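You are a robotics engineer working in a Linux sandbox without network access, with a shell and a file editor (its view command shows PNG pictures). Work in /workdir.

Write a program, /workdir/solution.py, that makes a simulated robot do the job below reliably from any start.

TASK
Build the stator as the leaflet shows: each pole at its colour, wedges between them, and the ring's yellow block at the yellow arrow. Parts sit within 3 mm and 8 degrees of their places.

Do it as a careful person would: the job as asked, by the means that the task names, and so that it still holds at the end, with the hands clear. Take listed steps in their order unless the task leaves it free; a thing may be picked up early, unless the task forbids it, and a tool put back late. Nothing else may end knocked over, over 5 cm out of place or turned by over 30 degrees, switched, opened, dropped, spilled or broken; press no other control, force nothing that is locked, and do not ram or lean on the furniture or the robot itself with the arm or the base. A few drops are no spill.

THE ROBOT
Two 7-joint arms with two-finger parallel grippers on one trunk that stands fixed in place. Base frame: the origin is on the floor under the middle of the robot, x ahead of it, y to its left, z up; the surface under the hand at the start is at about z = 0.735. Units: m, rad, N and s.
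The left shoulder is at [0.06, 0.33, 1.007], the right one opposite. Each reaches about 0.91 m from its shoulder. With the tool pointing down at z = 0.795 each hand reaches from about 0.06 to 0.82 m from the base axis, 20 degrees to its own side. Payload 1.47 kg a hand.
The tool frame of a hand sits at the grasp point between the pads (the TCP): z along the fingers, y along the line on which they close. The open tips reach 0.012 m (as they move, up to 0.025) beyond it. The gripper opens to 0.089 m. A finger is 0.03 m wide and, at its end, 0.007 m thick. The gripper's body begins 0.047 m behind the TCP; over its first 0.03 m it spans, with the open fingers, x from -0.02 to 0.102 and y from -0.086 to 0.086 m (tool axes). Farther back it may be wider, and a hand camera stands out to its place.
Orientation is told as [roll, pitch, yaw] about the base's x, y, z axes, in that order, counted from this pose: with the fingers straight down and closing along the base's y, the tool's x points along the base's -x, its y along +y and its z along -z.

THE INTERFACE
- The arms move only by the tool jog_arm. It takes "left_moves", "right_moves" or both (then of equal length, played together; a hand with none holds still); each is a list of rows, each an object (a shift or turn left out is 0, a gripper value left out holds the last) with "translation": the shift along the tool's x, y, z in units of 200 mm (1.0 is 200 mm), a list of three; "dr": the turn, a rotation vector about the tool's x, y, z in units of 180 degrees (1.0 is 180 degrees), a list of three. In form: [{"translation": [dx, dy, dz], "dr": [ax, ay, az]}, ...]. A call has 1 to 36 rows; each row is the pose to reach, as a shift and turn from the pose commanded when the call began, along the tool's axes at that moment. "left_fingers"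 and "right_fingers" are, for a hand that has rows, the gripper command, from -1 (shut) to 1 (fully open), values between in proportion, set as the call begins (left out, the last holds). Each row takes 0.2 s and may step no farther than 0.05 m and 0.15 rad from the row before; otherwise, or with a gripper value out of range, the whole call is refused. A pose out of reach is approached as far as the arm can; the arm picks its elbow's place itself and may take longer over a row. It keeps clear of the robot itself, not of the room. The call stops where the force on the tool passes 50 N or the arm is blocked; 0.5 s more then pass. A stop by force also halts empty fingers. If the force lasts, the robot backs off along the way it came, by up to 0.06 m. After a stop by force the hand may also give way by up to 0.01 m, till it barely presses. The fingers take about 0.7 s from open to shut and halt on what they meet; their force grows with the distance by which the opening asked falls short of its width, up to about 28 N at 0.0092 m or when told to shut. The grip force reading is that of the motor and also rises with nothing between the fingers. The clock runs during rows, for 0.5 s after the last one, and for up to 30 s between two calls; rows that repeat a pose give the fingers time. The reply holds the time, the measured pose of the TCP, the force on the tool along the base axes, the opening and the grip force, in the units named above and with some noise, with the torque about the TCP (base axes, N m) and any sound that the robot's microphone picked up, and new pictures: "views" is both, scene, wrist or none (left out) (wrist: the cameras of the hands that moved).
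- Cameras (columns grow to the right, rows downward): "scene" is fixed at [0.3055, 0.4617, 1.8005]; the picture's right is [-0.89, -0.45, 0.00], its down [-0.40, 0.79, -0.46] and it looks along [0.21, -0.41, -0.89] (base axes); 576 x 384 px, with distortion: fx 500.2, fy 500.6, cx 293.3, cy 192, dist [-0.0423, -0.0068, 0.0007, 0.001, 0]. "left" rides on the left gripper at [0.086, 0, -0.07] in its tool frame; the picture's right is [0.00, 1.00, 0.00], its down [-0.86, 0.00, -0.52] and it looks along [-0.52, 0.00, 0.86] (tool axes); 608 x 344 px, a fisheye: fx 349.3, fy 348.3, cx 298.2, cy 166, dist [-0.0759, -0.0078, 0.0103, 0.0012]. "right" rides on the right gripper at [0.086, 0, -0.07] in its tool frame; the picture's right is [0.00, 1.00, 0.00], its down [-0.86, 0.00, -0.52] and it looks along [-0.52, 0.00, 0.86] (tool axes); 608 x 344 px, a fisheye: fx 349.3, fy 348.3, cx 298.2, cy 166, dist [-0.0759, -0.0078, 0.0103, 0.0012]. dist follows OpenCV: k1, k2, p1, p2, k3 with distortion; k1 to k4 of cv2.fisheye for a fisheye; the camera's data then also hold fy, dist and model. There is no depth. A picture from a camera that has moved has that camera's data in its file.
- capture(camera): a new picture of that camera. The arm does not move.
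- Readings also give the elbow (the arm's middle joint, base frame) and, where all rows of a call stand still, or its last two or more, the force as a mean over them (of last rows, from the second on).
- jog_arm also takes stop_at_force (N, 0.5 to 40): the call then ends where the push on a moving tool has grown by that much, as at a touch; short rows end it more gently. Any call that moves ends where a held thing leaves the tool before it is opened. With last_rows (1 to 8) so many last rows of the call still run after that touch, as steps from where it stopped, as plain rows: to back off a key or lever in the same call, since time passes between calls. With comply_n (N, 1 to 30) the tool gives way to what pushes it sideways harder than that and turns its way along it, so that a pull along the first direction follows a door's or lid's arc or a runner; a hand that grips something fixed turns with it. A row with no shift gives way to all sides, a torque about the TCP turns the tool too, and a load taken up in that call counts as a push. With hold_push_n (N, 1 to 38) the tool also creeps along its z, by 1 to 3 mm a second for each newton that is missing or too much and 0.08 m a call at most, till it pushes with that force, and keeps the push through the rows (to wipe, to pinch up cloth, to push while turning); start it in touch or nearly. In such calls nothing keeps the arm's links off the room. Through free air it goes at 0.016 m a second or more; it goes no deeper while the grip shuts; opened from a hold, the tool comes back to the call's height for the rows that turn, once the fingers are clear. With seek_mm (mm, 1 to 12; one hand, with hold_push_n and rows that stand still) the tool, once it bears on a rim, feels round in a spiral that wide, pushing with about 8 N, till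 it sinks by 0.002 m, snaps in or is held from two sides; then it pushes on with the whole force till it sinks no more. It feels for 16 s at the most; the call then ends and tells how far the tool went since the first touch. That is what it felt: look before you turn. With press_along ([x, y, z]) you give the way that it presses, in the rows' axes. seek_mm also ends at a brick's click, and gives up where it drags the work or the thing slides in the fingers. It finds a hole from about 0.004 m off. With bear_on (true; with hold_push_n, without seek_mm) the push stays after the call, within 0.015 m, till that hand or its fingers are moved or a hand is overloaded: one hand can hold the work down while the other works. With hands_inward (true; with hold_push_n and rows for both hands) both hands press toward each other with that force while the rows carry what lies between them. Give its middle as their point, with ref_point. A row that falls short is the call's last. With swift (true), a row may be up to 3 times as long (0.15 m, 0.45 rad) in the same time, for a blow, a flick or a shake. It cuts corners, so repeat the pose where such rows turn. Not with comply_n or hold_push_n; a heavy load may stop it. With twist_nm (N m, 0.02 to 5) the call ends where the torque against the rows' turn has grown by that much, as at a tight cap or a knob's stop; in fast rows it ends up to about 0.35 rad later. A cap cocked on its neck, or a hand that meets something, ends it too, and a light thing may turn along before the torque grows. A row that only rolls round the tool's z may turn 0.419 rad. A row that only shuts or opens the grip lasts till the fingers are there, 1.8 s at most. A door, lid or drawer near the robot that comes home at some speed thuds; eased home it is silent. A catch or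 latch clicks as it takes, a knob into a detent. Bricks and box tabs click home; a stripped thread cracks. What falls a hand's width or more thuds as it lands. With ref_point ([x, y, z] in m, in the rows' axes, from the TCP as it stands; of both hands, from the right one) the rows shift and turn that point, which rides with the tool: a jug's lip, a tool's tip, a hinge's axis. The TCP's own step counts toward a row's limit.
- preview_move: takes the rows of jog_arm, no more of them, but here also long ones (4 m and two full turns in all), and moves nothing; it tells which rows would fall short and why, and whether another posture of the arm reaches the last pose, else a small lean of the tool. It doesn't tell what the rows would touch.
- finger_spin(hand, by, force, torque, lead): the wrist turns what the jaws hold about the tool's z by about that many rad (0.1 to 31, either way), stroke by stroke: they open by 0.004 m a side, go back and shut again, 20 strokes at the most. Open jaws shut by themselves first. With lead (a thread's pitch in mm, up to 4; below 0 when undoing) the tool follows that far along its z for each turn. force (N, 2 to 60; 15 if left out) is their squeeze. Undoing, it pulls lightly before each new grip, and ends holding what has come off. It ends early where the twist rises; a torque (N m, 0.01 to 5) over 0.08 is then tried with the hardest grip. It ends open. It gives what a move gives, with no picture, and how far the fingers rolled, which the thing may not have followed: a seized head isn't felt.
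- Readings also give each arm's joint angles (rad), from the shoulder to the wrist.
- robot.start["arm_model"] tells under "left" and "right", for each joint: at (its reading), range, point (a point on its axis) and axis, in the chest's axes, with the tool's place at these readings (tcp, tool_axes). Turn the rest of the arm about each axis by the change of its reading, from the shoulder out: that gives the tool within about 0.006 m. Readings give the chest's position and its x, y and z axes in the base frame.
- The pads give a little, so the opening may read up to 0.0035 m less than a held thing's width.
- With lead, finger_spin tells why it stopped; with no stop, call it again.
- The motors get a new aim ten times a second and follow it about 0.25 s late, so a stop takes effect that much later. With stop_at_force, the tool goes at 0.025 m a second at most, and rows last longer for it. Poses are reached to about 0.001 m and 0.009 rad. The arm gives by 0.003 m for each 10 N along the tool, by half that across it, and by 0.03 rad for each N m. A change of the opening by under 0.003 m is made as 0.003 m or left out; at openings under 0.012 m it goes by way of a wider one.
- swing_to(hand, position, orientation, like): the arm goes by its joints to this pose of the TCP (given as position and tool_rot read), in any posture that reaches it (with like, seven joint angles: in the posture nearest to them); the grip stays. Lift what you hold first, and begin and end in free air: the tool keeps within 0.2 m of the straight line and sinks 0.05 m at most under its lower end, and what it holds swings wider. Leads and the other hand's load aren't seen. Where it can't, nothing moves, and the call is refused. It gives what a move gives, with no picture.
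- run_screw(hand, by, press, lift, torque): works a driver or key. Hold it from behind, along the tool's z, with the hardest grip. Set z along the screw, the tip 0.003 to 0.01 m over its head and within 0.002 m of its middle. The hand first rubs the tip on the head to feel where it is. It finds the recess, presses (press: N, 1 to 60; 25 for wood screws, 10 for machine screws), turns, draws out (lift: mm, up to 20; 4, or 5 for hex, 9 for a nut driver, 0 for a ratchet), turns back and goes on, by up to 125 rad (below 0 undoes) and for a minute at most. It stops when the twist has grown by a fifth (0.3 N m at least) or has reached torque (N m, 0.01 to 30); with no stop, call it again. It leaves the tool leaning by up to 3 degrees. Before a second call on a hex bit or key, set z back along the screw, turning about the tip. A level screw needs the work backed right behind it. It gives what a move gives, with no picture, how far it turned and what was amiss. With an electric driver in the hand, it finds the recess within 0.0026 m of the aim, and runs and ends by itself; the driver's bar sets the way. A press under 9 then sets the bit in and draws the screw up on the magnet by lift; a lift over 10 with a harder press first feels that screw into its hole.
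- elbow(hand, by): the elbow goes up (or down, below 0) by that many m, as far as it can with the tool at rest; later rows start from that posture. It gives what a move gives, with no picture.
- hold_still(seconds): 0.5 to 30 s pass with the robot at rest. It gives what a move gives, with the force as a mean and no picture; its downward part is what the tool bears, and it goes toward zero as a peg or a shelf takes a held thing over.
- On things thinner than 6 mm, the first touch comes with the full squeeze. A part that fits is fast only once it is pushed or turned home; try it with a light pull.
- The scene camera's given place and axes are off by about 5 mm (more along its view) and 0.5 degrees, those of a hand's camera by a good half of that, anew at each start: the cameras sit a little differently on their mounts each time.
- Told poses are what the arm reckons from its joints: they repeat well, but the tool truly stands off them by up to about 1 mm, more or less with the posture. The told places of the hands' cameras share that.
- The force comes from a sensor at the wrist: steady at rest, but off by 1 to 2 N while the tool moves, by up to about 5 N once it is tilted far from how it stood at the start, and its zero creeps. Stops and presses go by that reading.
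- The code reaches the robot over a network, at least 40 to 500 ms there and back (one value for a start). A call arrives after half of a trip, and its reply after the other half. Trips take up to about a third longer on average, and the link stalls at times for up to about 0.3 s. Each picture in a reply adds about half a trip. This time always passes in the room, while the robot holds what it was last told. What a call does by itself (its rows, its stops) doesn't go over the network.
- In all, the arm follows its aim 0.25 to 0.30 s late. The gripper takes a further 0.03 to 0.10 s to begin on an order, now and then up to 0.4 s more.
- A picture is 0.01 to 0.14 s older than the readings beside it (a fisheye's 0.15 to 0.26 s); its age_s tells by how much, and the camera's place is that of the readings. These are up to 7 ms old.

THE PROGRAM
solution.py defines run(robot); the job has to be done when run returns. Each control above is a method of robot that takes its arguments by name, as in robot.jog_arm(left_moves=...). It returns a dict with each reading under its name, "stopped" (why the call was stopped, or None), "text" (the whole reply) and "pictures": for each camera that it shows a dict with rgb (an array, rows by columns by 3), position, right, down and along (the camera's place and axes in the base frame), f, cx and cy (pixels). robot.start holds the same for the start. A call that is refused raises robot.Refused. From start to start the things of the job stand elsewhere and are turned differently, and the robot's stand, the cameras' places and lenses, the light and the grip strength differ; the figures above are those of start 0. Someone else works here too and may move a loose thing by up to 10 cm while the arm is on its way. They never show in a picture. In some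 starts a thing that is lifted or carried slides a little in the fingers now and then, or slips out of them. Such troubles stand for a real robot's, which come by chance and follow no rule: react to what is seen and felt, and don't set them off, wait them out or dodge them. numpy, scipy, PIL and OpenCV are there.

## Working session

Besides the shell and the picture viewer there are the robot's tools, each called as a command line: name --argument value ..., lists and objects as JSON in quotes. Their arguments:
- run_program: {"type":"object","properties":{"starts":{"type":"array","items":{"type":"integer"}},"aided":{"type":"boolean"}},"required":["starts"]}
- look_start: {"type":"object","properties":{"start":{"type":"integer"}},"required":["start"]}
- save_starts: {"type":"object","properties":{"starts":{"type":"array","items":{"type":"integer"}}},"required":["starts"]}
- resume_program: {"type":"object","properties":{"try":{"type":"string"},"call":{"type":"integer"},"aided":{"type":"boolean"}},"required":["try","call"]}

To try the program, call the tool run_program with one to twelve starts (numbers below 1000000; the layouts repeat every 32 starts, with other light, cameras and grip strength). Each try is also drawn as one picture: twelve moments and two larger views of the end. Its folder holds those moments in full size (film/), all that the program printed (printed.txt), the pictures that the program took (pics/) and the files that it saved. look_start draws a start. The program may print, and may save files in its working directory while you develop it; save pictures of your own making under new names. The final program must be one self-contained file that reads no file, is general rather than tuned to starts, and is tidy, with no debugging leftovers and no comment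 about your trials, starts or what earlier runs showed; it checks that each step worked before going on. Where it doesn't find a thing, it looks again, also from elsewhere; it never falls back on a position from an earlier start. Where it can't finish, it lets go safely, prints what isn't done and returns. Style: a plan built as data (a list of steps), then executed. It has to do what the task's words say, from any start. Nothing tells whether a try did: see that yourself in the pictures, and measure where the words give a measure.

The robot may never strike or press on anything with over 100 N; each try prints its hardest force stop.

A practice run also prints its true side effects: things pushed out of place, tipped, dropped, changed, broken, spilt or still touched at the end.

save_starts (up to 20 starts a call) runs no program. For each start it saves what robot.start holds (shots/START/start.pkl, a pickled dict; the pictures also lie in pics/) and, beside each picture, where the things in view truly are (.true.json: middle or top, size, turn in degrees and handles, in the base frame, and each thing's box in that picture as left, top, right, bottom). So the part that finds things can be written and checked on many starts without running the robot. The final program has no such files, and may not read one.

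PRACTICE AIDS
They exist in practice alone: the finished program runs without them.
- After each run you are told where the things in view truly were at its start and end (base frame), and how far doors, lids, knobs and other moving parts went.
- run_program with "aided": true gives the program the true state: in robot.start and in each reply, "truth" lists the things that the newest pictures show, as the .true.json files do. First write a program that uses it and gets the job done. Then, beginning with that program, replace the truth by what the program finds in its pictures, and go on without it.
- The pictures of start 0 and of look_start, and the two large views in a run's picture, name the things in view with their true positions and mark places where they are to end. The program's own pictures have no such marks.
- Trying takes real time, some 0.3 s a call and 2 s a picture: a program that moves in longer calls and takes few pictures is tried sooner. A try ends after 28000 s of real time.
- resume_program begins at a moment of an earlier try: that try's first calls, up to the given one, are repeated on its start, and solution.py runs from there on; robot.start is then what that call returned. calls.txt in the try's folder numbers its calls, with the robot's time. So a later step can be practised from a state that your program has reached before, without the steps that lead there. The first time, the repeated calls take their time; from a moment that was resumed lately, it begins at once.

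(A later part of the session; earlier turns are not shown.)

```bash
cd /workdir; cat src/00_head.py src/10_geometry.py src/20_kit.py src/30_view.py
```

```text
"""Build the six-pole stator: red, white and blue poles, then the wedges, then the ring.

Every part is found by fitting its known shape to the hand cameras' pictures. Before a part goes
in, it is measured in the fingers against the yoke in one and the same picture; it is then lowered
by feel, and looked at again where it sits.
"""
from contextlib import suppress
from copy import copy
from dataclasses import dataclass
from functools import cached_property, partial
from itertools import combinations, islice, product

import cv2
import numpy as np
from numpy.linalg import inv, norm
from scipy.optimize import linear_sum_assignment
from scipy.spatial import ConvexHull
from scipy.spatial.transform import Rotation

MM = 0.001
DEGREE = np.pi / 180
UP = np.array([0.0, 0.0, 1.0])
BENCH_Z = 0.735
BOARD_Z = BENCH_Z + 12 * MM


class Setback(Exception):
    """Something did not go as expected; the step has to look again and start over."""


# ---------------------------------------------------------------- geometry

def frame(position=(0.0, 0.0, 0.0), turn=(0.0, 0.0, 0.0)):
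    """The 4 x 4 pose with this position and rotation vector."""
    pose = np.eye(4)
    pose[:3, :3] = cv2.Rodrigues(np.array(turn, float))[0]
    pose[:3, 3] = position
    return pose


def yawed(angle, position=(0.0, 0.0, 0.0)):
    return frame(position, (0.0, 0.0, angle))


def shifted(pose, shift):
    return frame(shift) @ pose


def raised(pose, height):
    return shifted(pose, (0.0, 0.0, height))


def place(pose, points):
    return np.asarray(points) @ pose[:3, :3].T + pose[:3, 3]


def turn_of(pose):
    return Rotation.from_matrix(pose[:3, :3]).as_rotvec()


def yaw_of(pose):
    return np.arctan2(pose[1, 0], pose[0, 0])


def tilt_of(pose):
    return np.arccos(np.clip(pose[2, 2], -1.0, 1.0))


def wrap(angle):
    return (angle + np.pi) % (2 * np.pi) - np.pi


def unit(vectors):
    return vectors / (norm(vectors, axis=-1, keepdims=True) + 1e-12)


def ticks(first, last, step):
    """Evenly spaced values from first to last, no more than step apart."""
    return np.linspace(first, last, int(np.ceil(abs(last - first) / step - 1e-9)) + 1)


def least_squares(residuals, start, sigma, scale, rounds=3):
    """Robust Gauss-Newton fit of parameters whose prior is zero with the spread sigma."""
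    x = np.array(start, float)
    for _ in range(rounds):
        error = residuals(x)
        slope = np.array([(residuals(x + step) - error) / 1e-5 for step in 1e-5 * np.eye(len(x))]).T
        weighted = slope.T / (1.0 + (error / scale) ** 2) ** 2 / (2.0 * scale) ** 2
        x -= np.linalg.solve(weighted @ slope + np.diag(sigma ** -2.0), weighted @ error + x / sigma ** 2)
    return x


class Solid:
    """A convex piece of a thing, given by its corners in mm."""

    def __init__(self, corners, stuff, outlined=True):
        self.corners = np.array(corners, float) * MM
        self.middle = self.corners.mean(0)
        self.stuff = stuff
        self.outlined = outlined
        self.hull = ConvexHull(self.corners)
        self.planes = np.unique(self.hull.equations.round(6), axis=0)

    def edges(self):
        """Each edge as its two ends and the normals of its two faces."""
        hull = self.hull
        for i, others in enumerate(hull.neighbors):
            for j in others[others > i]:
                normals = hull.equations[[i, j], :3]
                if normals[0] @ normals[1] < 0.9995:
                    yield *self.corners[np.intersect1d(hull.simplices[i], hull.simplices[j])], *normals

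    def skin(self, spacing):
        """Points spread evenly over the faces."""
        triangles = self.corners[self.hull.simplices]
        area = np.cumsum(norm(np.cross(triangles[:, 1] - triangles[:, 0], triangles[:, 2] - triangles[:, 0]), axis=1))
        index = np.arange(max(4, int(area[-1] / 2 / spacing ** 2))) + 0.5
        chosen = triangles[np.searchsorted(area, index / len(index) * area[-1])]
        u, v = np.sqrt(index * 0.754878 % 1.0), index * 0.569840 % 1.0
        return np.einsum("nk,nkd->nd", np.c_[1 - u, u * (1 - v), u * v], chosen)


class Shape:
    """Convex solids and drawn lines (in mm), sampled for comparison with pictures."""

    def __init__(self, solids, lines=(), spacing=1.5 * MM, grain=2.5 * MM):
        self.solids = solids
        self.stuffs = {solid.stuff for solid in solids}
        self.corners = np.vstack([solid.corners for solid in solids])
        self.middle = (self.corners.min(0) + self.corners.max(0)) / 2
        self.radius = norm(self.corners - self.middle, axis=1).max()
        most = max(len(solid.planes) for solid in solids)
        self.planes = np.array([np.resize(solid.planes, (most, 4)) for solid in solids])

        edges = [edge for solid in solids if solid.outlined for edge in solid.edges()]
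        for line in lines:
            edges += [(a * MM, b * MM, UP, -UP) for a, b in zip(line[:-1], line[1:])]
        rows = []
        for a, b, first, second in edges:
            count = max(1, round(norm(b - a) / spacing))
            rows += [(a + (b - a) * (k + 0.5) / count, unit(b - a), first, second) for k in range(count)]
        self.edge, self.edge_way, first, second = np.array(rows).reshape(-1, 4, 3).transpose(1, 0, 2)
        self.edge_faces = np.array([first, second])
        self.edge_sharp = np.sum(first * second, axis=1) < 0.75

        self.skin = np.vstack([self.corners, *(solid.skin(grain) for solid in solids)])

    def distance(self, points):
        """Signed distance of points from the shape (too small off its corners)."""
        return (self.planes[..., :3] @ points.T + self.planes[..., 3:]).max(1).min(0)

    def entry(self, points, eye, margin):
        """The share of the way from the eye to each point that is free of the shape, grown by margin."""
        at_eye = (self.planes[..., :3] @ eye + self.planes[..., 3] - margin)[..., None]
        at_point = self.planes[..., :3] @ points.T + self.planes[..., 3:] - margin
        crossing = at_eye / (at_eye - at_point + 1e-15)
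        enters = np.where(at_eye > 0, np.where(at_point < 0, crossing, 2.0), 0.0).max(1)
        leaves = np.where((at_eye <= 0) & (at_point > 0), crossing, 1.0).min(1)
        return np.where(enters < leaves, enters, 1.0).min(0)

    def edges_shown(self, eye):
        """Indices of the edge samples that show from the eye: outlines and sharp creases."""
        facing = np.sum(self.edge_faces * (eye - self.edge), axis=2) > 0
        index = np.flatnonzero((facing[0] != facing[1]) | (facing[0] & self.edge_sharp))
        return index[self.entry(self.edge[index], eye, -0.05 * MM) == 1.0]


def box(xs, half_width, zs):
    return [(x, y, z) for x in xs for y in (-half_width, half_width) for z in zs]


def mirrored(outline, zs):
    """The corners of an upright prism whose (x, y) outline is mirrored in y."""
    return [(x, side * y, z) for x, y in outline for side in (-1, 1) for z in zs]


def circle(radius, z, count, middle=(0.0, 0.0)):
    angle = np.linspace(0.0, 2 * np.pi, count + 1)
    return np.c_[middle[0] + radius * np.cos(angle), middle[1] + radius * np.sin(angle), np.full(count + 1, z)]


def spun(points, degrees):
    return place(yawed(np.radians(degrees)), np.array(points, float))


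def tube(inner, outer, zs, count, stuff):
    """A tube as sectors, with flat inner faces at the distance inner from the axis."""
    half = np.pi / count
    outline = [(inner, inner * np.tan(half)), (outer * np.cos(half), outer * np.sin(half)), (outer, 0.0)]
    return [Solid(spun(mirrored(outline, zs), 360 * k / count), stuff, False) for k in range(count)]
# ---------------------------------------------------------------- the kit (shapes in mm)

YOKE_FLOOR = 12.0 * MM
YOKE_RIM = 56.1 * MM
BOARD_HALF = np.array([165.0, 440.0]) * MM
LEAFLET_FOOT = 193 * MM
BLOCK_TOP = 64.8 * MM
PIN_TOP = 75.0 * MM
TAGS = {"red": (30, 210), "white": (90, 270), "blue": (150, 330)}  # degrees round the yoke; the arrow is at 180


def yoke_shape():
    top, corner = YOKE_RIM / MM, 58.0 * np.tan(np.pi / 12)
    slot = [(58.0, -corner), (58.0, -5.12), (65.22, -8.39), (65.22, 8.39), (58.0, 5.12), (58.0, corner)]
    slot.append(spun((58.0, corner, 0.0), 30)[:2])
    tag = [(67.39, -9.08), (74.52, -9.08), (74.52, 9.08), (67.39, 9.08), (67.39, -9.08)]
    arrow = [(-60.73, 0.0), (-74.59, 9.28), (-74.59, -9.28), (-60.73, 0.0)]
    lines = [circle(76.6, top, 240), np.array([(x, y, top + 0.24) for x, y in arrow])]
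    for angle in range(30, 360, 60):
        lines += [spun([(x, y, top) for x, y in slot], angle), spun([(x, y, top + 0.24) for x, y in tag], angle)]
    plate = Solid(box((-85.55, 85.55), 85.55, (0.0, 9.85)), "dark")
    return Shape([*tube(58.0, 76.6, (9.85, top), 12, "dark"), plate], lines, spacing=2 * MM, grain=4 * MM)


def fixture_shape():
    """In the yoke's frame: the bore's floor, the board with its handles and rails, and the leaflet behind it."""
    pieces = [circle(62.0, 0.0, 12).tolist() + circle(62.0, YOKE_FLOOR / MM, 12).tolist(),
              box((-165.0, 165.0), 440.0, (-12.0, 0.0)),
              *(np.add(box((-55.0, 55.0), 12.0, (0.0, 38.0)), (0.0, y, 0.0)) for y in (-420.0, 420.0)),
              *(np.add(box((22.0, 118.0), 4.0, (0.0, 10.0)), (0.0, y, 0.0)) for y in (-255.0, -175.0)),
              box((LEAFLET_FOOT / MM,), 600.0, (-12.0,)) + box((350.0,), 600.0, (-12.0, 240.0))]
    return Shape([Solid(corners, "dark") for corners in pieces], spacing=1.0, grain=1.0)


def pole_shape(colour):
    """A pole standing on z = 0, with its dovetail toward +x."""
    coil = [(x, side * y, z) for x in (-11.1, 7.05) for side in (-1, 1)
            for y, z in ((10.0, 1.5), (14.0, 5.5), (14.0, 47.5), (10.0, 51.5))]
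    pin = np.vstack([circle(radius, z, 10, (-4.87, 0.0)) for radius, z in ((1.9, 60.0), (1.9, 73.3), (1.0, 75.0))])
    return Shape([Solid(box((-16.82, -12.85), 15.95, (8.5, 44.0)), "steel"),
                  Solid(box((-12.85, -11.1), 15.36, (0.0, 52.8)), colour),
                  Solid(coil, "copper", outlined=False),
                  Solid(box((7.05, 8.75), 15.38, (0.0, 52.8)), colour),
                  Solid(mirrored([(8.75, 4.74), (15.97, 7.87)], (8.5, 44.0)), "steel"),
                  Solid(box((-11.65, 1.92), 8.8, (50.0, 64.8)), colour),
                  Solid(pin, "brass")])


def wedge_shape():
    """A wedge standing on z = 0, with its wide face toward +x; its two ends are alike."""
    body = mirrored([(-7.8, 5.6), (7.8, 13.93)], (5.2, 59.5))
    ends = mirrored([(-6.2, 4.75), (6.9, 11.96)], (0.0, 64.7))
    return Shape([Solid(body + ends, "green")])


def ring_shape():
    """The ring lying on z = 0, with its yellow block toward -x."""
    lines = [circle(radius, z, round(3 * radius)) for radius in (32.97, 54.86) for z in (0.0, 4.45)]
    lines += [spun(circle(radius, 4.8, 14, (44.0, 0.0)), angle)
              for radius in (3.27, 5.64) for angle in range(30, 360, 60)]
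    block = Solid(box((-52.66, -35.32), 13.69, (4.45, 19.25)), "yellow")
    return Shape([*tube(33.02, 54.86, (0.0, 4.45), 18, "dark"), block], lines, grain=4.5 * MM)


def finger_shape():
    """A finger with its pad on y = 0 and its tip at z = 0, in the tool's axes."""
    def slab(half, ys, end, radius):
        outline = [(half, -38.0), (half, end - radius), (half - 0.29 * radius, end - 0.29 * radius),
                   (half - radius, end)]
        return [(side * x, y, z) for x, z in outline for side in (-1, 1) for y in ys]

    return Shape([Solid(slab(14.57, (0.0, 2.05), -1.0, 2.2), "dark"),
                  Solid(slab(15.8, (2.05, 6.93), 0.0, 3.2), "dark"),
                  Solid(slab(12.6, (6.93,), 0.0, 0.0) + slab(8.0, (14.0,), -10.0, 0.0), "dark", outlined=False),
                  Solid(list(product((-19.5, 19.5), (0.0, 19.0), (-65.0, -38.0))), "dark", outlined=False),
                  Solid([(x, y, z) for x in (-9.0, 9.0) for y, z in ((19.0, -47.0), (19.0, -65.0), (35.0, -65.0))],
                        "dark", outlined=False)], grain=4 * MM)


YOKE = yoke_shape()
MARKS = Shape([Solid(spun(box((67.4, 74.5), 9.1, (56.0, 56.3)), angle), colour)
               for colour, angles in [*TAGS.items(), ("yellow", (180,))] for angle in angles])
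FIXTURES = fixture_shape()
FINGER = finger_shape()
FULL_OPENING = 0.0888
GRIPPER = Shape([Solid(box((-20.0, 102.0), 86.0, (-100.0, -47.0)), "dark"),
                 Solid(box((-50.0, 115.0), 60.0, (-300.0, -77.0)), "dark")], spacing=12 * MM, grain=20 * MM)


def tip_reach(opening):
    """How far the tips stand beyond the TCP; the fingers swing on links 55 mm long."""
    return np.sqrt(0.055 ** 2 - (opening / 2 - 0.0089) ** 2) - 0.030


def finger_poses(tool, opening):
    return [tool @ yawed(angle) @ frame((0.0, opening / 2, tip_reach(opening))) for angle in (0.0, np.pi)]


def finger_points(opening, points=FINGER.corners):
    """Points of a finger as they lie on both fingers, in the tool frame."""
    return np.vstack([place(pose, points) for pose in finger_poses(np.eye(4), opening)])


def hand_corners(opening):
    return np.vstack([GRIPPER.corners, finger_points(opening)])


RIGHTING = [(0, 0), (180, 0), (0, -30), (0, -15), (180, 50), (180, 60)]  # stances for cross_grips
ACROSS, LENGTHWISE = [list(product(headings, (-30, -15, 0, 15, 30, 50, 60))) for headings in ((0, 180), (90, 270))]


@dataclass(eq=False)
class Grip:
    """A way to hold a part: the tool's pose in the part's frame and the width between the pads."""
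    tool: np.ndarray
    width: float
    cost: float
    seating: bool  # whether it serves to put the part into the yoke


def tips_at(spot, heading, lean):
    """The tool's axes at the middle of the tips, which reach down to the spot; a lean raises the camera's side."""
    side = np.copysign(12.6 * MM, lean)
    corner = frame((-side / (1 + 5 * abs(lean)), 0.0, 3.2 * MM), (0.0, -lean, 0.0))
    return yawed(heading, spot) @ corner @ frame((side, 0.0, -3.2 * MM), (np.pi, 0.0, 0.0))


def top_grips(x, z, width, headings, cost=0.0, lean_cost=1.0, seating=True):
    """Grips on a standing part that reach down to (x, 0, z), in mm."""
    back = frame((0.0, 0.0, -tip_reach(width * MM)))
    spot = (x * MM, 0.0, z * MM)
    return [Grip(tips_at(spot, heading, lean) @ back, width * MM, cost + lean_cost * lean ** 2, seating)
            for heading in np.radians(headings) for lean in np.radians([0, 10, 20, 30, 40])]


def grips_from(shape, pose, offers):
    """The sound grips among (tips, cost) offers for a part at this pose, each centred on what is between the pads.

    A part that widens just beyond both pads would be squeezed out, and one that widens much is in their way.
    """
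    points = place(pose, np.vstack([shape.edge, shape.skin]))
    passed = np.vstack([points - drop * UP for drop in ticks(0.0, 0.03, 0.01)])
    grips = []
    for tips, cost in offers:
        x, y, z = place(inv(tips), points).T
        held = y[(abs(x) < 13 * MM) & (z < -2 * MM)]
        if len(held) < 20 or not 10 * MM < np.ptp(held) < 80 * MM:
            continue
        x, y, z = place(inv(tips), passed).T
< truncated lines 340-361 >
..."""
    return [grip for rest in rests for grip in cross_grips(shape, rest, along, 1.5 * MM, RIGHTING, 1.0)]


def rescue_grips(shape, pose, floor):
    """More grips for a fallen part, the later ones less sure, in case its surroundings leave little room."""
    grips, points = [], place(pose, shape.skin)
    for cost, along in enumerate((0.5, 0.35, 0.7, 0.2, 0.94, 0.05)):
        axis = place(pose, shape.middle * (1, 1, 2 * along))
        top = points[abs(shape.skin[:, 2] - 2 * along * shape.middle[2]) < 5 * MM, 2].max()
        for more, level in enumerate((axis[2] - 15 * MM, axis[2] - 3 * MM, top - 5.5 * MM)):
            level = max(level, floor + 1.5 * MM)
            grips += cross_grips(shape, pose, along, level, ACROSS, 1.2 + 0.7 * cost + 2 * more)
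            grips += cross_grips(shape, pose, along, level, LENGTHWISE, 3.0 + 2 * more) if along == 0.5 else []
    return grips


def scattered_grips(shape, pose):
    """Grips from all sides on a part that is hemmed in; they should be deep, and hold it where it is widest."""
    chance, points, offers = np.random.default_rng(0), place(pose, shape.skin), []
    for spot in chance.choice(points, 30000):
        shift, lean = chance.normal(0.0, [(8 * MM, 8 * MM, 0.0), (0.17, 0.17, 0.0)])
        tips = frame(spot + shift, lean) @ tips_at((0.0, 0.0, 0.0), chance.uniform(0.0, 2 * np.pi), 0.0)
        x, y, z = place(inv(tips), points).T
        held = (abs(x) < 9 * MM) & (z < -2 * MM)
        if held.sum() > 5 and (missed := np.ptp(y) - np.ptp(y[held])) < np.ptp(y) / 2:
            offers.append((tips, missed / MM - 40 * MM / z[held].min()))
    return grips_from(shape, pose, offers)


def resting(shape, roll, tip):
    """The shape set down on z = 0, after a turn about its own axis and then about y (degrees)."""
    pose = frame(turn=(0.0, tip * DEGREE, 0.0)) @ yawed(roll * DEGREE)
    return raised(pose, -place(pose, shape.corners)[:, 2].min())


def seats_round(angles, radius):
    return [yawed(angle * DEGREE) @ frame((radius * MM, 0.0, YOKE_FLOOR)) for angle in angles]


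@dataclass(eq=False)
class Kind:
    """A kind of part."""
    name: str
    shape: Shape
    colour: str
    grips: list
    rests: list  # its ways to rest on z = 0, the usual one first
    set_downs: list  # the ways in which it may be let go over z = 0
    seats: list  # in the yoke's frame
    way_in: list  # (outward, up) from the seat to where the fingers let go, in mm
    twins: tuple = (np.eye(4),)  # turns that leave it looking the same
    sag: float = 12 * MM  # how much lower it may come to hang if it slides in the fingers

    @cached_property
    def tinted(self):
        """The corners of the pieces that have the part's colour; the last piece is the topmost."""
        return np.array([solid.corners for solid in self.shape.solids if solid.stuff == self.colour])

    @property
    def telling(self):
        return self.tinted[-1].mean(0)

    @property
    def tumbles(self):
        """Attitudes that come near to any in which the part may be propped up, but for its yaw."""
        tips = range(10, 180 // len(self.twins) + 1, 20)
        return [resting(self.shape, roll, tip) for tip in tips for roll in ticks(0, 360, 30 / np.sin(tip * DEGREE))[1:]]

    @property
    def release(self):
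        return max(0.0, self.way_in[-1][1] * MM)


def pole_kind(colour):
    """A pole's flange dips in clear of the wall, and is then laid against it to guide the dovetail in."""
    shape = pole_shape(colour)
    lying = [resting(shape, roll, 90) for roll in (0, 44, 88.5, 180, 271.5, 316)]
    grips = top_grips(-4.87, 54.5, 18.0, (0, 180)) + top_grips(-4.87, 54.5, 14.0, (90, 270), cost=0.2)
    rests = [np.eye(4), *lying]
    return Kind(f"{colour} pole", shape, colour, grips + righting_grips(shape, lying, 0.44), rests, rests,
                seats_round(TAGS[colour], 48.87), [(-1.0, 47.0), (-1.0, 41.0), (0.7, 39.0), (0.7, 30.0), (0.0, -2.0)])


def wedge_kind():
    """A wedge is let go before the inner finger meets the poles, and slides home by itself or is pushed.

    On its wide face it can be gripped by its ends only; let go on an edge, it tips over onto a side.
    """
    shape = wedge_shape()
    on_wide_face, *lying = [resting(shape, roll, 90) for roll in (0, 118.1, 180, 241.9)]
    on_edge = [raised(resting(shape, roll, 90), 7 * MM) for roll in (-82, 82)]
    grips = top_grips(0.0, 51.0, 15.6, (90, 270)) + top_grips(0.0, 55.0, 15.6, (90, 270), cost=3.0)
    return Kind("wedge", shape, "green", grips + righting_grips(shape, lying, 0.59),
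                [np.eye(4), on_wide_face, *lying], [np.eye(4), *lying, *on_edge],
                seats_round(range(0, 360, 60), 49.3), [(0.0, 68.0), (0.0, 16.0)],
                (np.eye(4), frame((0.0, 0.0, 64.7 * MM), (np.pi, 0.0, 0.0))))


def ring_kind():
    """The ring waits on rails. It is held by its block: for seating by the long sides, to leave the pins free."""
    grips = (top_grips(-44.0, 6.5, 17.6, (90, 270), lean_cost=4.0)
             + top_grips(-44.0, 8.0, 27.4, (0, 180), cost=1.0, seating=False))
    return Kind("ring", ring_shape(), "yellow", grips, [raised(np.eye(4), 10 * MM), np.eye(4)], [np.eye(4)],
                [raised(np.eye(4), YOKE_FLOOR + BLOCK_TOP)], [(0.0, 14.0), (0.0, -2.0)], sag=25 * MM)


RED, WHITE, BLUE = [pole_kind(colour) for colour in TAGS]
WEDGE, RING = wedge_kind(), ring_kind()
KINDS = [RED, WHITE, BLUE, WEDGE, RING]


@dataclass(eq=False)
class Part:
    kind: Kind
    pose: np.ndarray
    seat: int | None = None

    @property
    def middle(self):
        return place(self.pose, self.kind.shape.middle)

    @property
    def upright(self):
        return tilt_of(self.pose) < 0.2

    @property
    def body(self):
        return self.kind.shape, self.pose

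    @property
    def corners(self):
        return place(self.pose, self.kind.shape.corners)


def count(parts, kind):
    return sum(part.kind is kind for part in parts)


# ---------------------------------------------------------------- seeing

CLASSES = ["red", "copper", "blue", "green", "yellow", "white", "grey", "shade", "wood", "backdrop", "unknown"]
GREY, BACKDROP, UNKNOWN = map(CLASSES.index, ("grey", "backdrop", "unknown"))
LOOKS = {  # how well each class of pixel, in the order above, suits a stuff
    "red": [1.0, 0.3, -1.0, -1.0, -1.0, -1.0, -0.5, -0.5, -1.0, -0.7, 0.0],
    "blue": [-1.0, -0.3, 1.0, -1.0, -1.0, -1.0, 0.0, -0.2, -1.0, -0.4, 0.0],
    "white": [-1.0, -0.3, -1.0, -1.0, -1.0, 1.0, 0.45, 0.45, -0.4, -0.1, 0.0],
    "green": [-1.0, -1.0, -1.0, 1.0, -1.0, -1.0, -0.7, -0.5, -1.0, -0.7, 0.0],
    "yellow": [-1.0, 0.0, -1.0, -1.0, 1.0, 0.0, -0.5, -0.3, -0.5, -0.5, 0.0],
    "copper": [0.3, 1.0, -0.3, -1.0, 0.0, -0.5, -0.3, 0.0, -1.0, -0.5, 0.0],
    "steel": [-0.5, -0.5, -0.5, -1.0, -1.0, 0.2, 0.7, 0.5, -0.7, 0.0, 0.0],
    "brass": [0.0, 0.3, 0.0, 0.0, 0.3, 0.0, 0.0, 0.0, 0.0, 0.0, 0.0],
    "dark": [-1.0, -0.3, -0.5, -1.0, -0.3, -0.5, 0.7, 0.0, -1.0, 0.5, 0.0],
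}
SUITS = np.array([[0.0] * len(CLASSES), *LOOKS.values()], np.float32)


def classify(rgb):
    """Each pixel's index in CLASSES; the wooden board serves to balance colour and brightness."""
    red, green, blue = np.moveaxis(np.log(rgb + 6.0), 2, 0)
    channels = np.array([red - green, blue - green, green])
    wood = np.array([0.19, -0.33, 4.9])
    board = np.all(abs(channels - wood[:, None, None]) < np.array([0.12, 0.16, 0.7])[:, None, None], axis=0)
    level = np.median(channels[:, board], axis=1) if board.mean() > 0.03 else wood
    warm, cool, light = channels + (wood * (1, 1, 0) - level)[:, None, None]
    woody = (cool < -0.16) & (warm > 0.06)
    greenish = (warm < -0.04) & ((cool < -0.28) | (warm + cool < -0.38))
    tests = [(warm > 0.42) & (cool > -0.5), warm > 0.38, cool > 0.2, greenish,
             (warm > 0.12) & (cool < -0.6), ~woody & (light > 0.0) & (warm > -0.06), ~woody, light < -0.35]
    return np.select(tests, range(len(tests)), CLASSES.index("wood")).astype(np.uint8)


def sample(image, pixels, method=cv2.INTER_LINEAR):
    """The image at a two-dimensional array of pixel places."""
    return cv2.remap(image, pixels.astype(np.float32), None, method)


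class View:
    """A fisheye picture, its camera's pose, and the (shape, pose) pairs that block its sight."""

    def __init__(self, picture, pose, blockers):
        self.pose, self.blockers = pose, blockers
        self.focus = np.array([picture["f"], picture["fy"]])
        self.centre = np.array([picture["cx"], picture["cy"]])
        self.lens = np.r_[np.asarray(picture["dist"])[::-1], 1.0]
        self.rgb = cv2.GaussianBlur(np.asarray(picture["rgb"], np.float32), (0, 0), 0.5)
        self.classes = classify(self.rgb)
        for shape, where in blockers:
            self.classes[self.paint(shape, where) > 0] = UNKNOWN

    @property
    def eye(self):
        return self.pose[:3, 3]

    def project(self, points, pose=None):
        pose = self.pose if pose is None else pose
        local = (points - pose[:3, 3]) @ pose[:3, :3]
        angle = np.arctan2(norm(local[..., :2], axis=-1), local[..., 2])[..., None]
        return unit(local[..., :2]) * angle * np.polyval(self.lens, angle ** 2) * self.focus + self.centre

    def rays(self, pixels):
        offset = (np.asarray(pixels, float) - self.centre) / self.focus
        angle = bent = norm(offset, axis=-1, keepdims=True)
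        for _ in range(5):
            angle = bent / np.polyval(self.lens, angle ** 2)
        return np.concatenate([unit(offset) * np.sin(angle), np.cos(angle)], axis=-1) @ self.pose[:3, :3].T

    def on_level(self, pixels, z):
        """Where the rays of the pixels meet the level z."""
        rays = self.rays(pixels)
        return self.eye + rays * (z - self.eye[2]) / np.minimum(rays[..., 2:], -1e-3)

    def open_to(self, points, blockers=()):
        """Which points lie in the picture and behind none of the (shape, pose) blockers."""
        pixels = self.project(points)
        free = np.all((pixels > 4) & (pixels < np.array(self.rgb.shape[1::-1]) - 5), axis=1)
        rays = unit(points - self.eye)
        for shape, pose in [*self.blockers, *blockers]:
            middle = place(pose, shape.middle) - self.eye
            near = np.flatnonzero(free & (norm(np.cross(rays, middle), axis=1) < shape.radius + 2 * MM))
            if len(near):
                back = inv(pose)
                free[near] = shape.entry(place(back, points[near]), place(back, self.eye), 0.5 * MM) == 1.0
        return free

    def paint(self, shape, pose):
        """A picture of the shape in which each pixel holds its stuff's row in SUITS."""
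        image = np.zeros(self.rgb.shape[:2], np.uint8)
        eye = place(inv(pose), self.eye)
        pixels = np.round(16 * self.project(place(pose, shape.corners))).astype(np.int32)
        pieces = zip(shape.solids, np.split(pixels, np.cumsum([len(solid.corners) for solid in shape.solids])))
        for solid, corners in sorted(pieces, key=lambda piece: -norm(piece[0].middle - eye)):
            cv2.fillConvexPoly(image, cv2.convexHull(corners), 1 + list(LOOKS).index(solid.stuff), shift=4)
        return image

    def suits(self, shape, pose, blockers=()):
        """How well each pixel in which the shape would show suits it, from -1 to 1."""
        painted = self.paint(shape, pose)
        shown = (painted > 0) & (self.classes != UNKNOWN)
        rows, columns = np.nonzero(shown)
        rays = self.rays(np.c_[columns, rows]) * (norm(place(pose, shape.middle) - self.eye) + shape.radius)
        shares = shape.entry(place(inv(pose), self.eye + rays), place(inv(pose), self.eye), 1 * MM)
        free = self.open_to(self.eye + rays * shares[:, None], blockers)
        return SUITS[painted[shown], self.classes[shown]][free]

    def match(self, shape, pose, reach, blockers=()):
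        """Search across a shape's edges for edges in the picture, up to reach pixels away.

        Gives the edge points for which one was found, its pixel and its normal, and how many were tried.
        """
        index = shape.edges_shown(place(inv(pose), self.eye))
        index = index[self.open_to(place(pose, shape.edge[index]), blockers)]
        pixels = self.project(place(pose, shape.edge[index]))
        along = self.project(place(pose, shape.edge[index] + shape.edge_way[index] * MM)) - pixels
        kept = index * 0.618 % 1.0 < norm(along, axis=1) - 0.2  # foreshortened edges get fewer samples
        index, pixels, along = index[kept], pixels[kept], unit(along[kept])
        across = along[:, ::-1] * (1, -1)
        if not len(index):
            return shape.edge[index], pixels, across, 0
        steps = np.arange(-reach - 1.0, reach + 1.1, 0.5)
        lines = pixels[:, None] + steps[:, None] * across[:, None]
        profile = sum(sample(self.rgb, lines + k * along[:, None], cv2.INTER_CUBIC) for k in (-1.2, 0, 1.2)) / 3
        slope = norm(profile[:, 2:] - profile[:, :-2], axis=2)
        before, here, after = slope[:, :-2], slope[:, 1:-1], slope[:, 2:]
        contrast = here / (profile[:, 2:-2].mean(2) + 40.0)
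        peaks = (here > before) & (here >= after) & (contrast > 0.045)
        merit = peaks * np.sqrt(contrast) * np.exp(-(steps[2:-2] / reach) ** 2)
        best = np.arange(len(index)), merit.argmax(1)
        bend = np.minimum(before[best] - 2 * here[best] + after[best], -1e-6)
        offset = steps[2:-2][best[1]] + 0.25 * (before[best] - after[best]) / bend
        found = peaks[best]
        return shape.edge[index[found]], (pixels + offset[:, None] * across)[found], across[found], len(index)

    def misfit(self, matches, pose, camera=None):
        points, pixels, across, _ = matches
        return np.sum((self.project(place(pose, points), camera) - pixels) * across, axis=1)


def support(views, shape, pose, blockers=()):
    """The share of a shape's visible edges that the views bear out."""
    matches = [view.match(shape, pose, 1.5, blockers) for view in views]
    misfits = np.concatenate([view.misfit(found, pose) for view, found in zip(views, matches)])
    return np.sum(np.exp(-(misfits / 0.8) ** 2)) / max(sum(found[3] for found in matches), 30 * len(views))


def fit(views, shape, pose, sigma, blockers=(), pivot=None, reaches=(5.0, 3.0, 2.0, 1.5)):
    """Refine a pose by the edges in the views; sigma is how far it may shift and turn in the frame pivot."""
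    pivot = frame(pose[:3, 3]) if pivot is None else pivot
    local = inv(pivot) @ pose
    x = np.zeros(6)

    def moved(change):
        return pivot @ frame(change[:3], change[3:]) @ local

    def misfits(change):
        return np.concatenate([view.misfit(found, moved(change)) for view, found in zip(views, matches)])

    for reach in reaches:
        matches = [view.match(shape, moved(x), reach, blockers) for view in views]
        if sum(len(found[0]) for found in matches) < 12:
            break
        x = least_squares(misfits, x, sigma, 0.6 * reach)
    return moved(x)
```

```bash
cd /workdir; cat src/40_find.py src/50_hand.py
```

```text
# ---------------------------------------------------------------- finding

STANDING = np.array([4 * MM, 4 * MM, 0.7 * MM, 0.005, 0.005, 0.2])  # how freely a pose may shift and turn in a fit
LEVEL = np.array([4 * MM, 4 * MM, 4 * MM, 0.005, 0.005, 0.2])
FREE = np.array([4 * MM, 4 * MM, 4 * MM, 0.15, 0.15, 0.15])
YOKE_PLAY = np.array([1.5 * MM, 1.5 * MM, 1.5 * MM, 0.004, 0.004, 0.01])
SURE, LIKELY = 0.58, 0.45  # the merits from which a part counts as seen: at once, or with more to go by
WIDE = (8.0, 5.0, 3.0, 2.0, 1.5)  # search reaches in pixels, for a fit from a rough guess


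def blobs(mask, least):
    """The pixels (column, row) of each connected patch of the mask, the largest first."""
    total, labels, stats, _ = cv2.connectedComponentsWithStats(mask.astype(np.uint8))
    order = sorted(range(1, total), key=lambda label: -stats[label, cv2.CC_STAT_AREA])
    return [np.argwhere(labels == label)[:, ::-1] for label in order if stats[label, cv2.CC_STAT_AREA] >= least]


def under(patch, image):
    """The image's values at the pixels of a patch."""
    return image[patch[:, 1], patch[:, 0]]


def find_yoke(view, blockers=()):
    """The yoke's pose, guessed from pairs of its coloured marks and borne out by its edges, or None."""
    seen = [(mark.middle, view.on_level(blob.mean(0), BOARD_Z + YOKE_RIM)) for mark in MARKS.solids
            if mark.stuff != "white" for blob in blobs(view.classes == CLASSES.index(mark.stuff), 8)[:25]]
    guesses = []
    for (mark, spot), (other_mark, other_spot) in combinations(seen, 2):
        drawn, found = other_mark - mark, other_spot - spot
        if norm(drawn) > 0.06 and abs(norm(found) / norm(drawn) - 1) < 0.08:
            pose = yawed(np.arctan2(found[1], found[0]) - np.arctan2(drawn[1], drawn[0]))
            pose[:3, 3] = (spot + other_spot) / 2 - place(pose, (mark + other_mark) / 2)
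            guesses.append((sum(norm(place(pose, mark) - spot) < 8 * MM for mark, spot in seen), pose))
    for votes, pose in sorted(guesses, key=lambda guess: -guess[0])[:4]:
        pose = fit([view], YOKE, pose, FREE * (2, 2, 2, 0.05, 0.05, 1), blockers, reaches=WIDE)
        if votes >= 3 and support([view], YOKE, pose, blockers) > 0.4:
            return pose
    return None


def calibrate(views, yokes, camera):
    """The camera's true pose in the tool frame and the yoke's pose, from views of the yoke and the fingers.

    camera is the pose that the views were made with, yokes are the poses at which they show the yoke.
    """
    tools = [view.pose @ inv(camera) for view in views]
    yoke_edges = [view.match(YOKE, yoke, 1.5) for view, yoke in zip(views, yokes)]
    finger_edges = []
    start = yawed(yaw_of(yokes[0]), (*yokes[0][:2, 3], BOARD_Z))
    sigma = np.r_[[6 * MM] * 3, [0.01] * 3, 0.02, 0.02, 1 * MM, 0.002, 0.002, 0.05,
                  np.tile([0.4 * MM] * 3 + [0.0015] * 3, len(views))]

    def poses(changes):
        mount, yoke, *arm_errors = [frame(change[:3], change[3:]) for change in changes.reshape(-1, 6)]
        return camera @ mount, start @ yoke, arm_errors

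    def residuals(changes):
        mounted, yoke, arm_errors = poses(changes)
        return np.concatenate([*(view.misfit(edges, yoke, tool @ error @ mounted)
                                 for view, edges, tool, error in zip(views, yoke_edges, tools, arm_errors)),
                               *(views[0].misfit(edges, pose, tools[0] @ mounted) for pose, edges in finger_edges)])

    x = np.zeros(len(sigma))
    for scale in (20.0, 5.0, 1.0):
        x = least_squares(residuals, x, sigma, scale)
    bare = copy(views[0])
    for reach in (4.0, 2.5, 1.5):
        bare.pose, bare.blockers = tools[0] @ poses(x)[0], []
        finger_edges = [(pose, bare.match(shape, pose, reach)) for shape, pose in views[0].blockers]
        x = least_squares(residuals, x, sigma, 0.6 * reach)
    return poses(x)[:2]


def credence(kind, pose, blockers, play=2 * MM):
    """From 1 for a pose that is clear of the bench and the blockers, but for the play, to 0 for one deep in them."""
    corners = place(pose, np.vstack(kind.tinted))
    gaps = [corners[:, 2] - BENCH_Z, *(shape.distance(place(inv(where), corners)) for shape, where in blockers)]
    return np.clip(1.0 + (np.min(gaps) + play) / (10 * MM), 0.0, 1.0)


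def best_fit(views, kind, poses, blockers, handicaps=0.0):
    """The merit, from edges and colours, and the pose of the fit that explains the views best."""
    suits = [np.concatenate([view.suits(kind.shape, pose, blockers) for view in views]) for pose in poses]
    covered = np.array([max(0.0, suit.sum()) for suit in suits])
    merits = np.array([support(views, kind.shape, pose, blockers) * credence(kind, pose, blockers) for pose in poses])
    merits *= np.minimum(1.0, 2 * covered / [max(len(suit), 100) for suit in suits])
    best = np.argmax(merits * covered / (covered.max() + 1.0) - handicaps)
    return merits[best], poses[best]


def jolted(shape, pose):
    """The pose, and the pose turned a little to and fro about each of the shape's axes."""
    arms = norm(np.cross((shape.corners - shape.middle)[:, None], np.eye(3)), axis=2).max(0)
    turns = np.diag(6 * MM / arms)
    return [pose @ frame(shape.middle, turn) @ frame(-shape.middle) for turn in (np.zeros(3), *turns, *-turns)]


def refine(views, kind, guesses, blockers, retries=2):
    """The merit and pose of a loose part, fitted from rough guesses. One view can't tell its height or tilt."""
    fits, handicaps = [], []
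    for pose in guesses:
        pivot = frame(place(pose, kind.shape.middle))
        for sigma in (LEVEL, FREE) if len(views) > 1 else (STANDING,):
            pose = fit(views, kind.shape, pose, sigma, blockers, pivot, WIDE if sigma is FREE else WIDE[1:])
            fits.append(pose)
            handicaps.append(0.04 * (sigma is FREE))
    merit, pose = best_fit(views, kind, fits, blockers, np.array(handicaps)) if fits else (0.0, None)
    if retries and len(views) > 1 and 0.2 < merit < SURE + 0.05:
        other = refine(views, kind, jolted(kind.shape, pose), blockers, retries - 1)
        return other if other[0] > merit + 0.04 else (merit, pose)
    return merit, pose


def well_seen(views, part, blockers):
    """Whether the views would show most of the part, from steeply enough above."""
    points = place(part.pose, part.kind.shape.skin[::15])
    return all(unit(view.eye - part.middle)[2] > 0.7 and view.open_to(points, blockers).mean() > 0.65 for view in views)


class Search:
    """A search for missing parts: in one view for those that stand on the board, in a pair of views for all."""

    def __init__(self, views, yoke, parts):
        self.views, self.view, self.yoke, self.parts = views, views[0], yoke, parts
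        self.classes = [np.where((view.classes == GREY) & (view.paint(YOKE, yoke) > 0), BACKDROP, view.classes)
                        for view in views]
        self.grain = (self.view.eye[2] - BOARD_Z) / self.view.focus[0]  # a pixel's width on the board
        for shape, pose in [(MARKS, yoke), *(part.body for part in parts)]:
            self.explain(shape, pose)

    def explain(self, shape, pose):
        """Strike out the colours that this thing accounts for."""
        for view, classes in zip(self.views, self.classes):
            painted = view.paint(shape, pose)
            for row in np.unique(painted[painted > 0]):
                near = cv2.dilate(np.uint8(painted == row), np.ones((7, 7), np.uint8)) > 0
                classes[near & (classes < GREY) & (SUITS[row][classes] > 0.0)] = UNKNOWN

    def blockers(self):
        return [(YOKE, self.yoke), *(part.body for part in self.parts)]

    def wanted(self, kind):
        return count(self.parts, kind) < len(kind.seats)

    def patches(self, kind, stuffs):
        """The unexplained patches of these stuffs on and near the board, while the kind is short of a part."""
        mask = np.isin(self.classes[0], [CLASSES.index(stuff) for stuff in stuffs if stuff in kind.shape.stuffs])
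        for patch in blobs(mask, 40 * (MM / self.grain) ** 2):
            spot = self.view.on_level(patch.mean(0), BOARD_Z + 0.03)
            x, y, _ = place(inv(self.yoke), spot)
            if (self.wanted(kind) and x < LEAFLET_FOOT + 0.02 and np.all(np.abs((x, y)) < BOARD_HALF + 0.15)
                    and unit(self.view.eye - spot)[2] > 0.68
                    and np.mean(under(patch, self.classes[0]) != UNKNOWN) > 0.5):
                yield patch

    def leads(self):
        """Spots at which the colours hint at a missing part."""
        return [self.view.on_level(patch.mean(0), BOARD_Z + 0.03)
                for kind in KINDS for patch in list(self.patches(kind, (kind.colour, "copper")))[:2]]

    def level_of(self, patch):
        """The level at which the patch lies, from where its colours show in the second view."""
        patch = patch[::1 + len(patch) // 200]
        levels = ticks(BENCH_Z, BOARD_Z + 0.13, 3 * MM)
        pixels = self.views[1].project(np.array([self.view.on_level(patch, level) for level in levels]))
        agreeing = np.mean(sample(self.classes[1], pixels, cv2.INTER_NEAREST) == under(patch, self.classes[0]), axis=1)
        return levels[agreeing >= 0.9 * agreeing.max()].mean()

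    def colour_matches(self, kind, poses):
        """Those of the poses whose colours suit well once they are slid a little over the level, the best first."""
        view, padded, matches = self.view, np.pad(self.classes[0], 80, constant_values=UNKNOWN), []
        for pose in poses:
            painted = view.paint(kind.shape, pose)
            x, y, width, height = cv2.boundingRect(painted)
            painted = painted[y:y + height, x:x + width]
            anchor = place(pose, kind.telling)
            play = min(80, round(0.025 * view.focus[0] / norm(anchor - view.eye)))
            around = padded[80 + y - play:80 + y + height + play, 80 + x - play:80 + x + width + play]
            scores = sum(cv2.matchTemplate(SUITS[row][around], (painted == row).astype(np.float32), cv2.TM_CCORR)
                         for row in np.unique(painted[painted > 0]))
            if width and scores.max() > 0.25 * np.count_nonzero(painted):
                pixel = view.project(anchor) + cv2.minMaxLoc(scores)[3] - play
                matches.append((scores.max(), shifted(pose, view.on_level(pixel, anchor[2]) - anchor)))
        return [pose for _, pose in sorted(matches, key=lambda match: -match[0])]

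    def standing_at(self, kind, patch):
        """Rough poses of a part that stands on the board with its top at the patch."""
        rest = raised(kind.rests[0], self.yoke[2, 3])
        top = self.view.on_level(patch[norm(patch - patch.mean(0), axis=1).argmin()], place(rest, kind.telling)[2])
        poses = [yawed(yaw) @ rest for yaw in np.radians(range(0, 360, 15))]
        return self.colour_matches(kind, [shifted(pose, top - place(pose, kind.telling)) for pose in poses])[:8]

    def fallen_at(self, kind, patch, attitudes):
        """Rough poses of a part that shows the patch in one of the attitudes, at whatever height."""
        spot = self.view.on_level(patch.mean(0), self.level_of(patch))
        if DEBUG: print("   patch", len(patch), (spot * 1000).round())
        poses = []
        for attitude in attitudes:
            shown = place(attitude, kind.tinted).mean(axis=(0, 1))
            shown[2] += 0.6 * (place(attitude, kind.shape.corners)[:, 2].max() - shown[2])
            poses += [yawed(yaw, spot) @ shifted(attitude, -shown) for yaw in np.radians(range(0, 360, 20))]
        poses = self.colour_matches(kind, poses)[:30]
        scored = []
        for pose in poses:
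            ray = unit(place(pose, kind.shape.middle) - self.view.eye)
            deeper = [shifted(pose, depth * ray) for depth in ticks(-0.03, 0.03, 5 * MM)]
            scores = [sum(SUITS[view.paint(kind.shape, pose), classes].sum()
                          for view, classes in zip(self.views, self.classes))
                      * credence(kind, pose, self.blockers(), 3 * MM) for pose in deeper]
            scored.append((max(scores), deeper[np.argmax(scores)]))
        return [pose for _, pose in sorted(scored, key=lambda pair: -pair[0])[:12]]

    def seated_at(self, kind, patch):
        """The poses in the yoke at which a part would show the patch."""
        poses = [self.yoke @ seat for seat in kind.seats]
        return [pose for pose in poses if np.mean(under(patch, self.view.paint(kind.shape, pose)) > 0) > 0.7]

    def consider(self, kind, patch, guesses, enough):
        """Add the part that fits best to the known ones if its merit is enough."""
        blockers = self.blockers()
        merit, pose = refine(self.views, kind, guesses + self.seated_at(kind, patch), blockers)
        if DEBUG: print(kind.name, len(guesses), enough, round(merit, 2), pose is not None and ((Part(kind, pose).middle * 1000).round(), round(np.degrees(tilt_of(pose)))))
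        if merit > enough and (len(self.views) > 1 or well_seen(self.views, Part(kind, pose), blockers[:1])):
            self.parts.append(Part(kind, pose))
            self.explain(kind.shape, pose)

    def run(self):
        for kind in KINDS:
            for patch in self.patches(kind, [kind.colour]):
                self.consider(kind, patch, self.standing_at(kind, patch), SURE)
        if len(self.views) > 1:
            for kind in KINDS:
                for patch in islice(self.patches(kind, (kind.colour, "copper")), 3):
                    self.consider(kind, patch, self.fallen_at(kind, patch, kind.rests), SURE + 0.06)
            for kind in KINDS:
                for patch in islice(self.patches(kind, (kind.colour, "copper")), 2):
                    guesses = self.fallen_at(kind, patch, kind.rests)[:6] + self.fallen_at(kind, patch, kind.tumbles)
                    self.consider(kind, patch, guesses, LIKELY)


DEBUG = 0
# ---------------------------------------------------------------- moving

DOWN = np.diag([-1.0, 1.0, -1.0])
ARM_LENGTH = 0.649  # shoulder to wrist centre, stretched
WRIST_BEHIND, WRIST_ASIDE = 0.247, 0.076  # where the wrist centre lies from the TCP
CLEAR_Z = BOARD_Z + YOKE_FLOOR + PIN_TOP + 10 * MM
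SWING_SINK = 0.05
SKIRT = 0.11  # how far from the yoke's open bore a part is carried past it


def between(start, end, share):
    """The pose that lies this share of the straight way from start to end."""
    step = inv(start) @ end
    return start @ frame(step[:3, 3] * share, turn_of(step) * share)


def rows(way, stride):
    """Evenly spaced poses along a way, without its first."""
    steps = [inv(a) @ b for a, b in zip(way, way[1:])]
    length = np.cumsum([0.0] + [max(norm(step[:3, 3]) / stride, norm(turn_of(step)) / 0.13, 1e-6) for step in steps])
    places = np.interp(ticks(0.0, length[-1], 1.0)[1:], length, np.arange(len(way)))
    legs = np.minimum(places.astype(int), len(steps) - 1)
    return [between(way[leg], way[leg + 1], at - leg) for leg, at in zip(legs, places)]


def skirting(start, end, centre, share):
    """The point that lies this share of the way from start to end, going round a centre rather than over it."""
    a, b = [complex(*(point - centre)[:2]) for point in (start, end)]
    spiral = a * (b / a) ** share
    spot = spiral / abs(spiral) * max(abs(a + (b - a) * share), min(abs(spiral), SKIRT))
    return centre[0] + spot.real, centre[1] + spot.imag, start[2] + (end[2] - start[2]) * share


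def heading_of(tool):
    """The way that the camera's side of the hand faces, taken from the closing line."""
    return np.arctan2(tool[1, 1], tool[0, 1]) + np.pi / 2


class Hand:
    """One arm with its gripper and its camera."""

    def __init__(self, robot, side, parts):
        self.robot, self.side, self.parts = robot, side, parts
        self.outward = 1.0 if side == "left" else -1.0
        self.shoulder = np.add(robot.start["chest position"], (0.06, 0.33 * self.outward, 0.0))
        self.read(robot.start)
        self.aim = self.pose
        picture = robot.start["pictures"][side]
        axes = Rotation.from_matrix(np.array([picture["right"], picture["down"], picture["along"]], float).T)
        self.camera = inv(self.pose) @ frame(picture["position"], axes.as_rotvec())
        self.calibrated = False
        self.load = None  # the part in the fingers
        self.held = None  # its pose in the tool frame
        self.visited = []  # the tool poses at which it has gone for a part

    def read(self, reply):
        self.pose = frame(reply[f"{self.side}_position"])
        self.pose[:3, :3] = Rotation.from_euler("xyz", reply[f"{self.side}_tool_rot"]).as_matrix() @ DOWN
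        self.force = np.array(reply.get(f"{self.side}_mean force", reply[f"{self.side}_contact_force"]))
        self.opening = reply[f"{self.side}_opening"]
        self.joints = np.array(reply[f"{self.side}_joint angles"])
        self.reply = reply

    def reach(self, tools):
        """For tool poses: the arm's spare length, and the wrist's turn from the middle of its range."""
        back = tools[..., :3, 3] - WRIST_BEHIND * tools[..., :3, 2] - self.shoulder
        x, y, z = np.moveaxis(np.einsum("...i,...ij->...j", back, tools[..., :3, :3]), -1, 0)
        return ARM_LENGTH - np.hypot(np.hypot(x, y) - WRIST_ASIDE, z), np.arctan2(y, x)

    def within_reach(self, tool, spare):
        """The pose, drawn toward the shoulder as far as is needed to leave some spare length."""
        for _ in range(3):
            inward = unit((self.shoulder - tool[:3, 3]) * (1, 1, 0))
            tool = shifted(tool, inward * max(0.0, spare - self.reach(tool)[0]))
        return tool

    def tries(self, tool):
        """How often the hand has gone for a part at about this pose."""
        return sum(norm((pose - tool)[:3, 3]) < 6 * MM and norm((pose - tool)[:3, :3]) < 0.2 for pose in self.visited)

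    def play(self, poses, opening=None, **options):
        """Go through the poses, one a row. False if the arm was stopped or fell short."""
        for first in range(0, len(poses), 20):
            batch = poses[first:first + 20]
            steps = [inv(self.aim) @ pose for pose in batch]
            options[f"{self.side}_moves"] = [{"translation": (step[:3, 3] / 0.2).tolist(),
                                              "dr": (turn_of(step) / np.pi).tolist()} for step in steps]
            if opening is not None:
                options[f"{self.side}_fingers"] = float(np.clip(2 * opening / FULL_OPENING - 1, -1, 1))
            self.read(self.robot.jog_arm(**options))
            aim = self.nearest_on([self.aim, *batch]) if self.reply["stopped"] else batch[-1]
            self.aim = aim if self.is_at(aim, 2.5 * MM, 0.025) else self.pose
            self.mind_load()
            if self.reply["stopped"] or not self.is_at(batch[-1], 8 * MM, 0.05):
                return False
        return True

    def is_at(self, tool, distance, angle):
        miss = inv(tool) @ self.pose
        return norm(miss[:3, 3]) < distance and norm(turn_of(miss)) < angle

    def mind_load(self):
        if self.load and (self.opening < 5 * MM or "left the tool" in (self.reply["stopped"] or "")):
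            name, self.load, self.aim = self.load.kind.name, None, self.pose
            raise Setback(f"the {name} slipped out of the fingers")

    def nearest_on(self, way):
        """The pose on the way that the tool has got to; a stop leaves the commanded pose there."""
        poses = [between(a, b, share) for a, b in zip(way, way[1:])
                 for share in ticks(0, 1, 0.2 * MM / (norm(a[:3, 3] - b[:3, 3]) + 0.2 * MM))]
        return min(poses, key=lambda pose: norm(pose[:3, 3] - self.pose[:3, 3]))

    def move(self, tool, stride=0.03):
        """Go straight to a pose."""
        return self.play(rows([self.aim, tool], stride))

    def feel(self, way, force):
        """Go slowly along the poses till something pushes back. True if nothing did."""
        return self.play([row for start, end in zip([self.aim, *way], way) for row in rows([start, end], 5 * MM)],
                         stop_at_force=force)

    def crossing(self, start, end, around=None):
        """Poses from start to end, if need be around a point, that stay in reach and in the wrist's range."""
        wrist = self.outward * self.joints[6]
        wrist_turn = self.reach(end)[1] - wrist - wrap(self.reach(start)[1] - wrist)
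        turn = wrist_turn + wrap(heading_of(end) - heading_of(start) - wrist_turn)
        spare = min(0.02, self.reach(start)[0], self.reach(end)[0])
        way = []
        for share in np.linspace(0.0, 1.0, 41):
            pose = yawed(turn * share) @ between(start, yawed(-turn) @ end, share)
            pose[:3, 3] = (between(start, end, share)[:3, 3] if around is None
                           else skirting(start[:3, 3], end[:3, 3], around, share))
            way.append(self.within_reach(pose, spare))
        return way

    def lowest(self, tool):
        """The level of the lowest point of the hand and its load."""
        points = hand_corners(self.opening)
        if self.load:
            points = np.vstack([points, place(self.held, self.load.kind.shape.corners)])
        return place(tool, points)[:, 2].min()

    def above(self, tool, extra=0.0):
        """The pose, raised so that the hand and its load clear everything on the board, and by extra more."""
        level = max([CLEAR_Z, *(part.corners[:, 2].max() + 8 * MM for part in self.parts)])
        sag = self.load.kind.sag if self.load else 0.0
        return raised(tool, max(0.0, level + sag + extra - self.lowest(tool)))

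    def rise(self, extra=0.0):
        """Go straight up, as far as the arm reaches, till the hand and its load are clear."""
        tool = self.above(self.aim, extra)
        if tool[2, 3] > self.aim[2, 3] + 1 * MM:
            self.move(self.within_reach(tool, 2 * MM))

    def carry(self, tool, around=None):
        """Rise, cross over everything on the board, and end above the pose."""
        self.rise()
        if tilt_of(inv(self.aim) @ yawed(heading_of(self.aim) - heading_of(tool)) @ tool) > 0.4:
            self.swing(tool)
        way = [self.above(pose) for pose in self.crossing(self.aim, self.above(tool), around)]
        if not self.play(rows([self.aim, *way], 0.03)):
            raise Setback(f"the {self.side} hand didn't get there ({self.reply['stopped'] or 'it fell short'})")

    def swing(self, tool):
        """Go by the joints to a pose, or high above it, and bring the arm into an easy posture."""
        self.rise(SWING_SINK)
        tool = self.within_reach(self.above(tool, SWING_SINK), 0.015)
        like = [-self.outward * self.bearing(tool[:3, 3]), 0.5, 0.0, 1.5, 0.0, 1.1, self.outward * self.reach(tool)[1]]
        angles = Rotation.from_matrix(tool[:3, :3] @ DOWN).as_euler("xyz")
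        try:
            self.read(self.robot.swing_to(hand=self.side, position=tool[:3, 3].tolist(), orientation=angles.tolist(),
                                          like=[float(angle) for angle in like]))
        except self.robot.Refused:
            self.play(rows([self.above(pose) for pose in self.crossing(self.aim, tool)], 0.03))
        else:
            self.aim = self.pose if self.reply["stopped"] else tool
            self.mind_load()

    def set_fingers(self, opening):
        self.play([self.aim] * 2, opening)

    def look(self, opening=None):
        """A view taken at rest, if need be after setting the fingers."""
        still = 1 if opening is None or abs(opening - self.opening) < 2 * MM else 4
        self.play([self.aim] * still, opening, views="wrist")
        fingers = [(FINGER, pose) for pose in finger_poses(self.pose, self.opening)]
        return View(self.reply["pictures"][self.side], self.pose @ self.camera, fingers)

    def viewpoint(self, target, distance, heading, slant=0.0):
        """The tool pose whose camera looks at the target from the heading's side, slant off the vertical."""
        camera = yawed(heading, target) @ frame(turn=(0.0, slant, 0.0)) @ raised(np.eye(4), distance)
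        camera[:3, :3] = camera[:3, :3] @ np.array([[0.0, -1.0, 0.0], [-1.0, 0.0, 0.0], [0.0, 0.0, -1.0]])
        return self.within_reach(camera @ inv(self.camera), 0.02)

    def look_at(self, target, distance, turn=0.0):
        """A view from straight above the target, with the wrist turned from the middle of its range."""
        self.swing(self.viewpoint(target, distance, self.bearing(target) + turn))
        return self.look(FULL_OPENING)

    def look_twice(self, target):
        """Two close views of the target from above, side by side."""
        self.swing(self.viewpoint(target, 0.26, self.bearing(target)))
        middle, views = self.aim, []
        for side in (-1, 1):
            self.move(shifted(middle, 0.04 * side * middle[:3, 1]))
            views.append(self.look(FULL_OPENING))
        return views

    def park(self):
        self.swing(self.viewpoint(self.shoulder + (0.39, 0.17 * self.outward, -0.25), 0.38, 0.3 * self.outward, 0.3))

    def bearing(self, point):
        """The direction from the shoulder to a point."""
        return np.arctan2(point[1] - self.shoulder[1], point[0] - self.shoulder[0])
```

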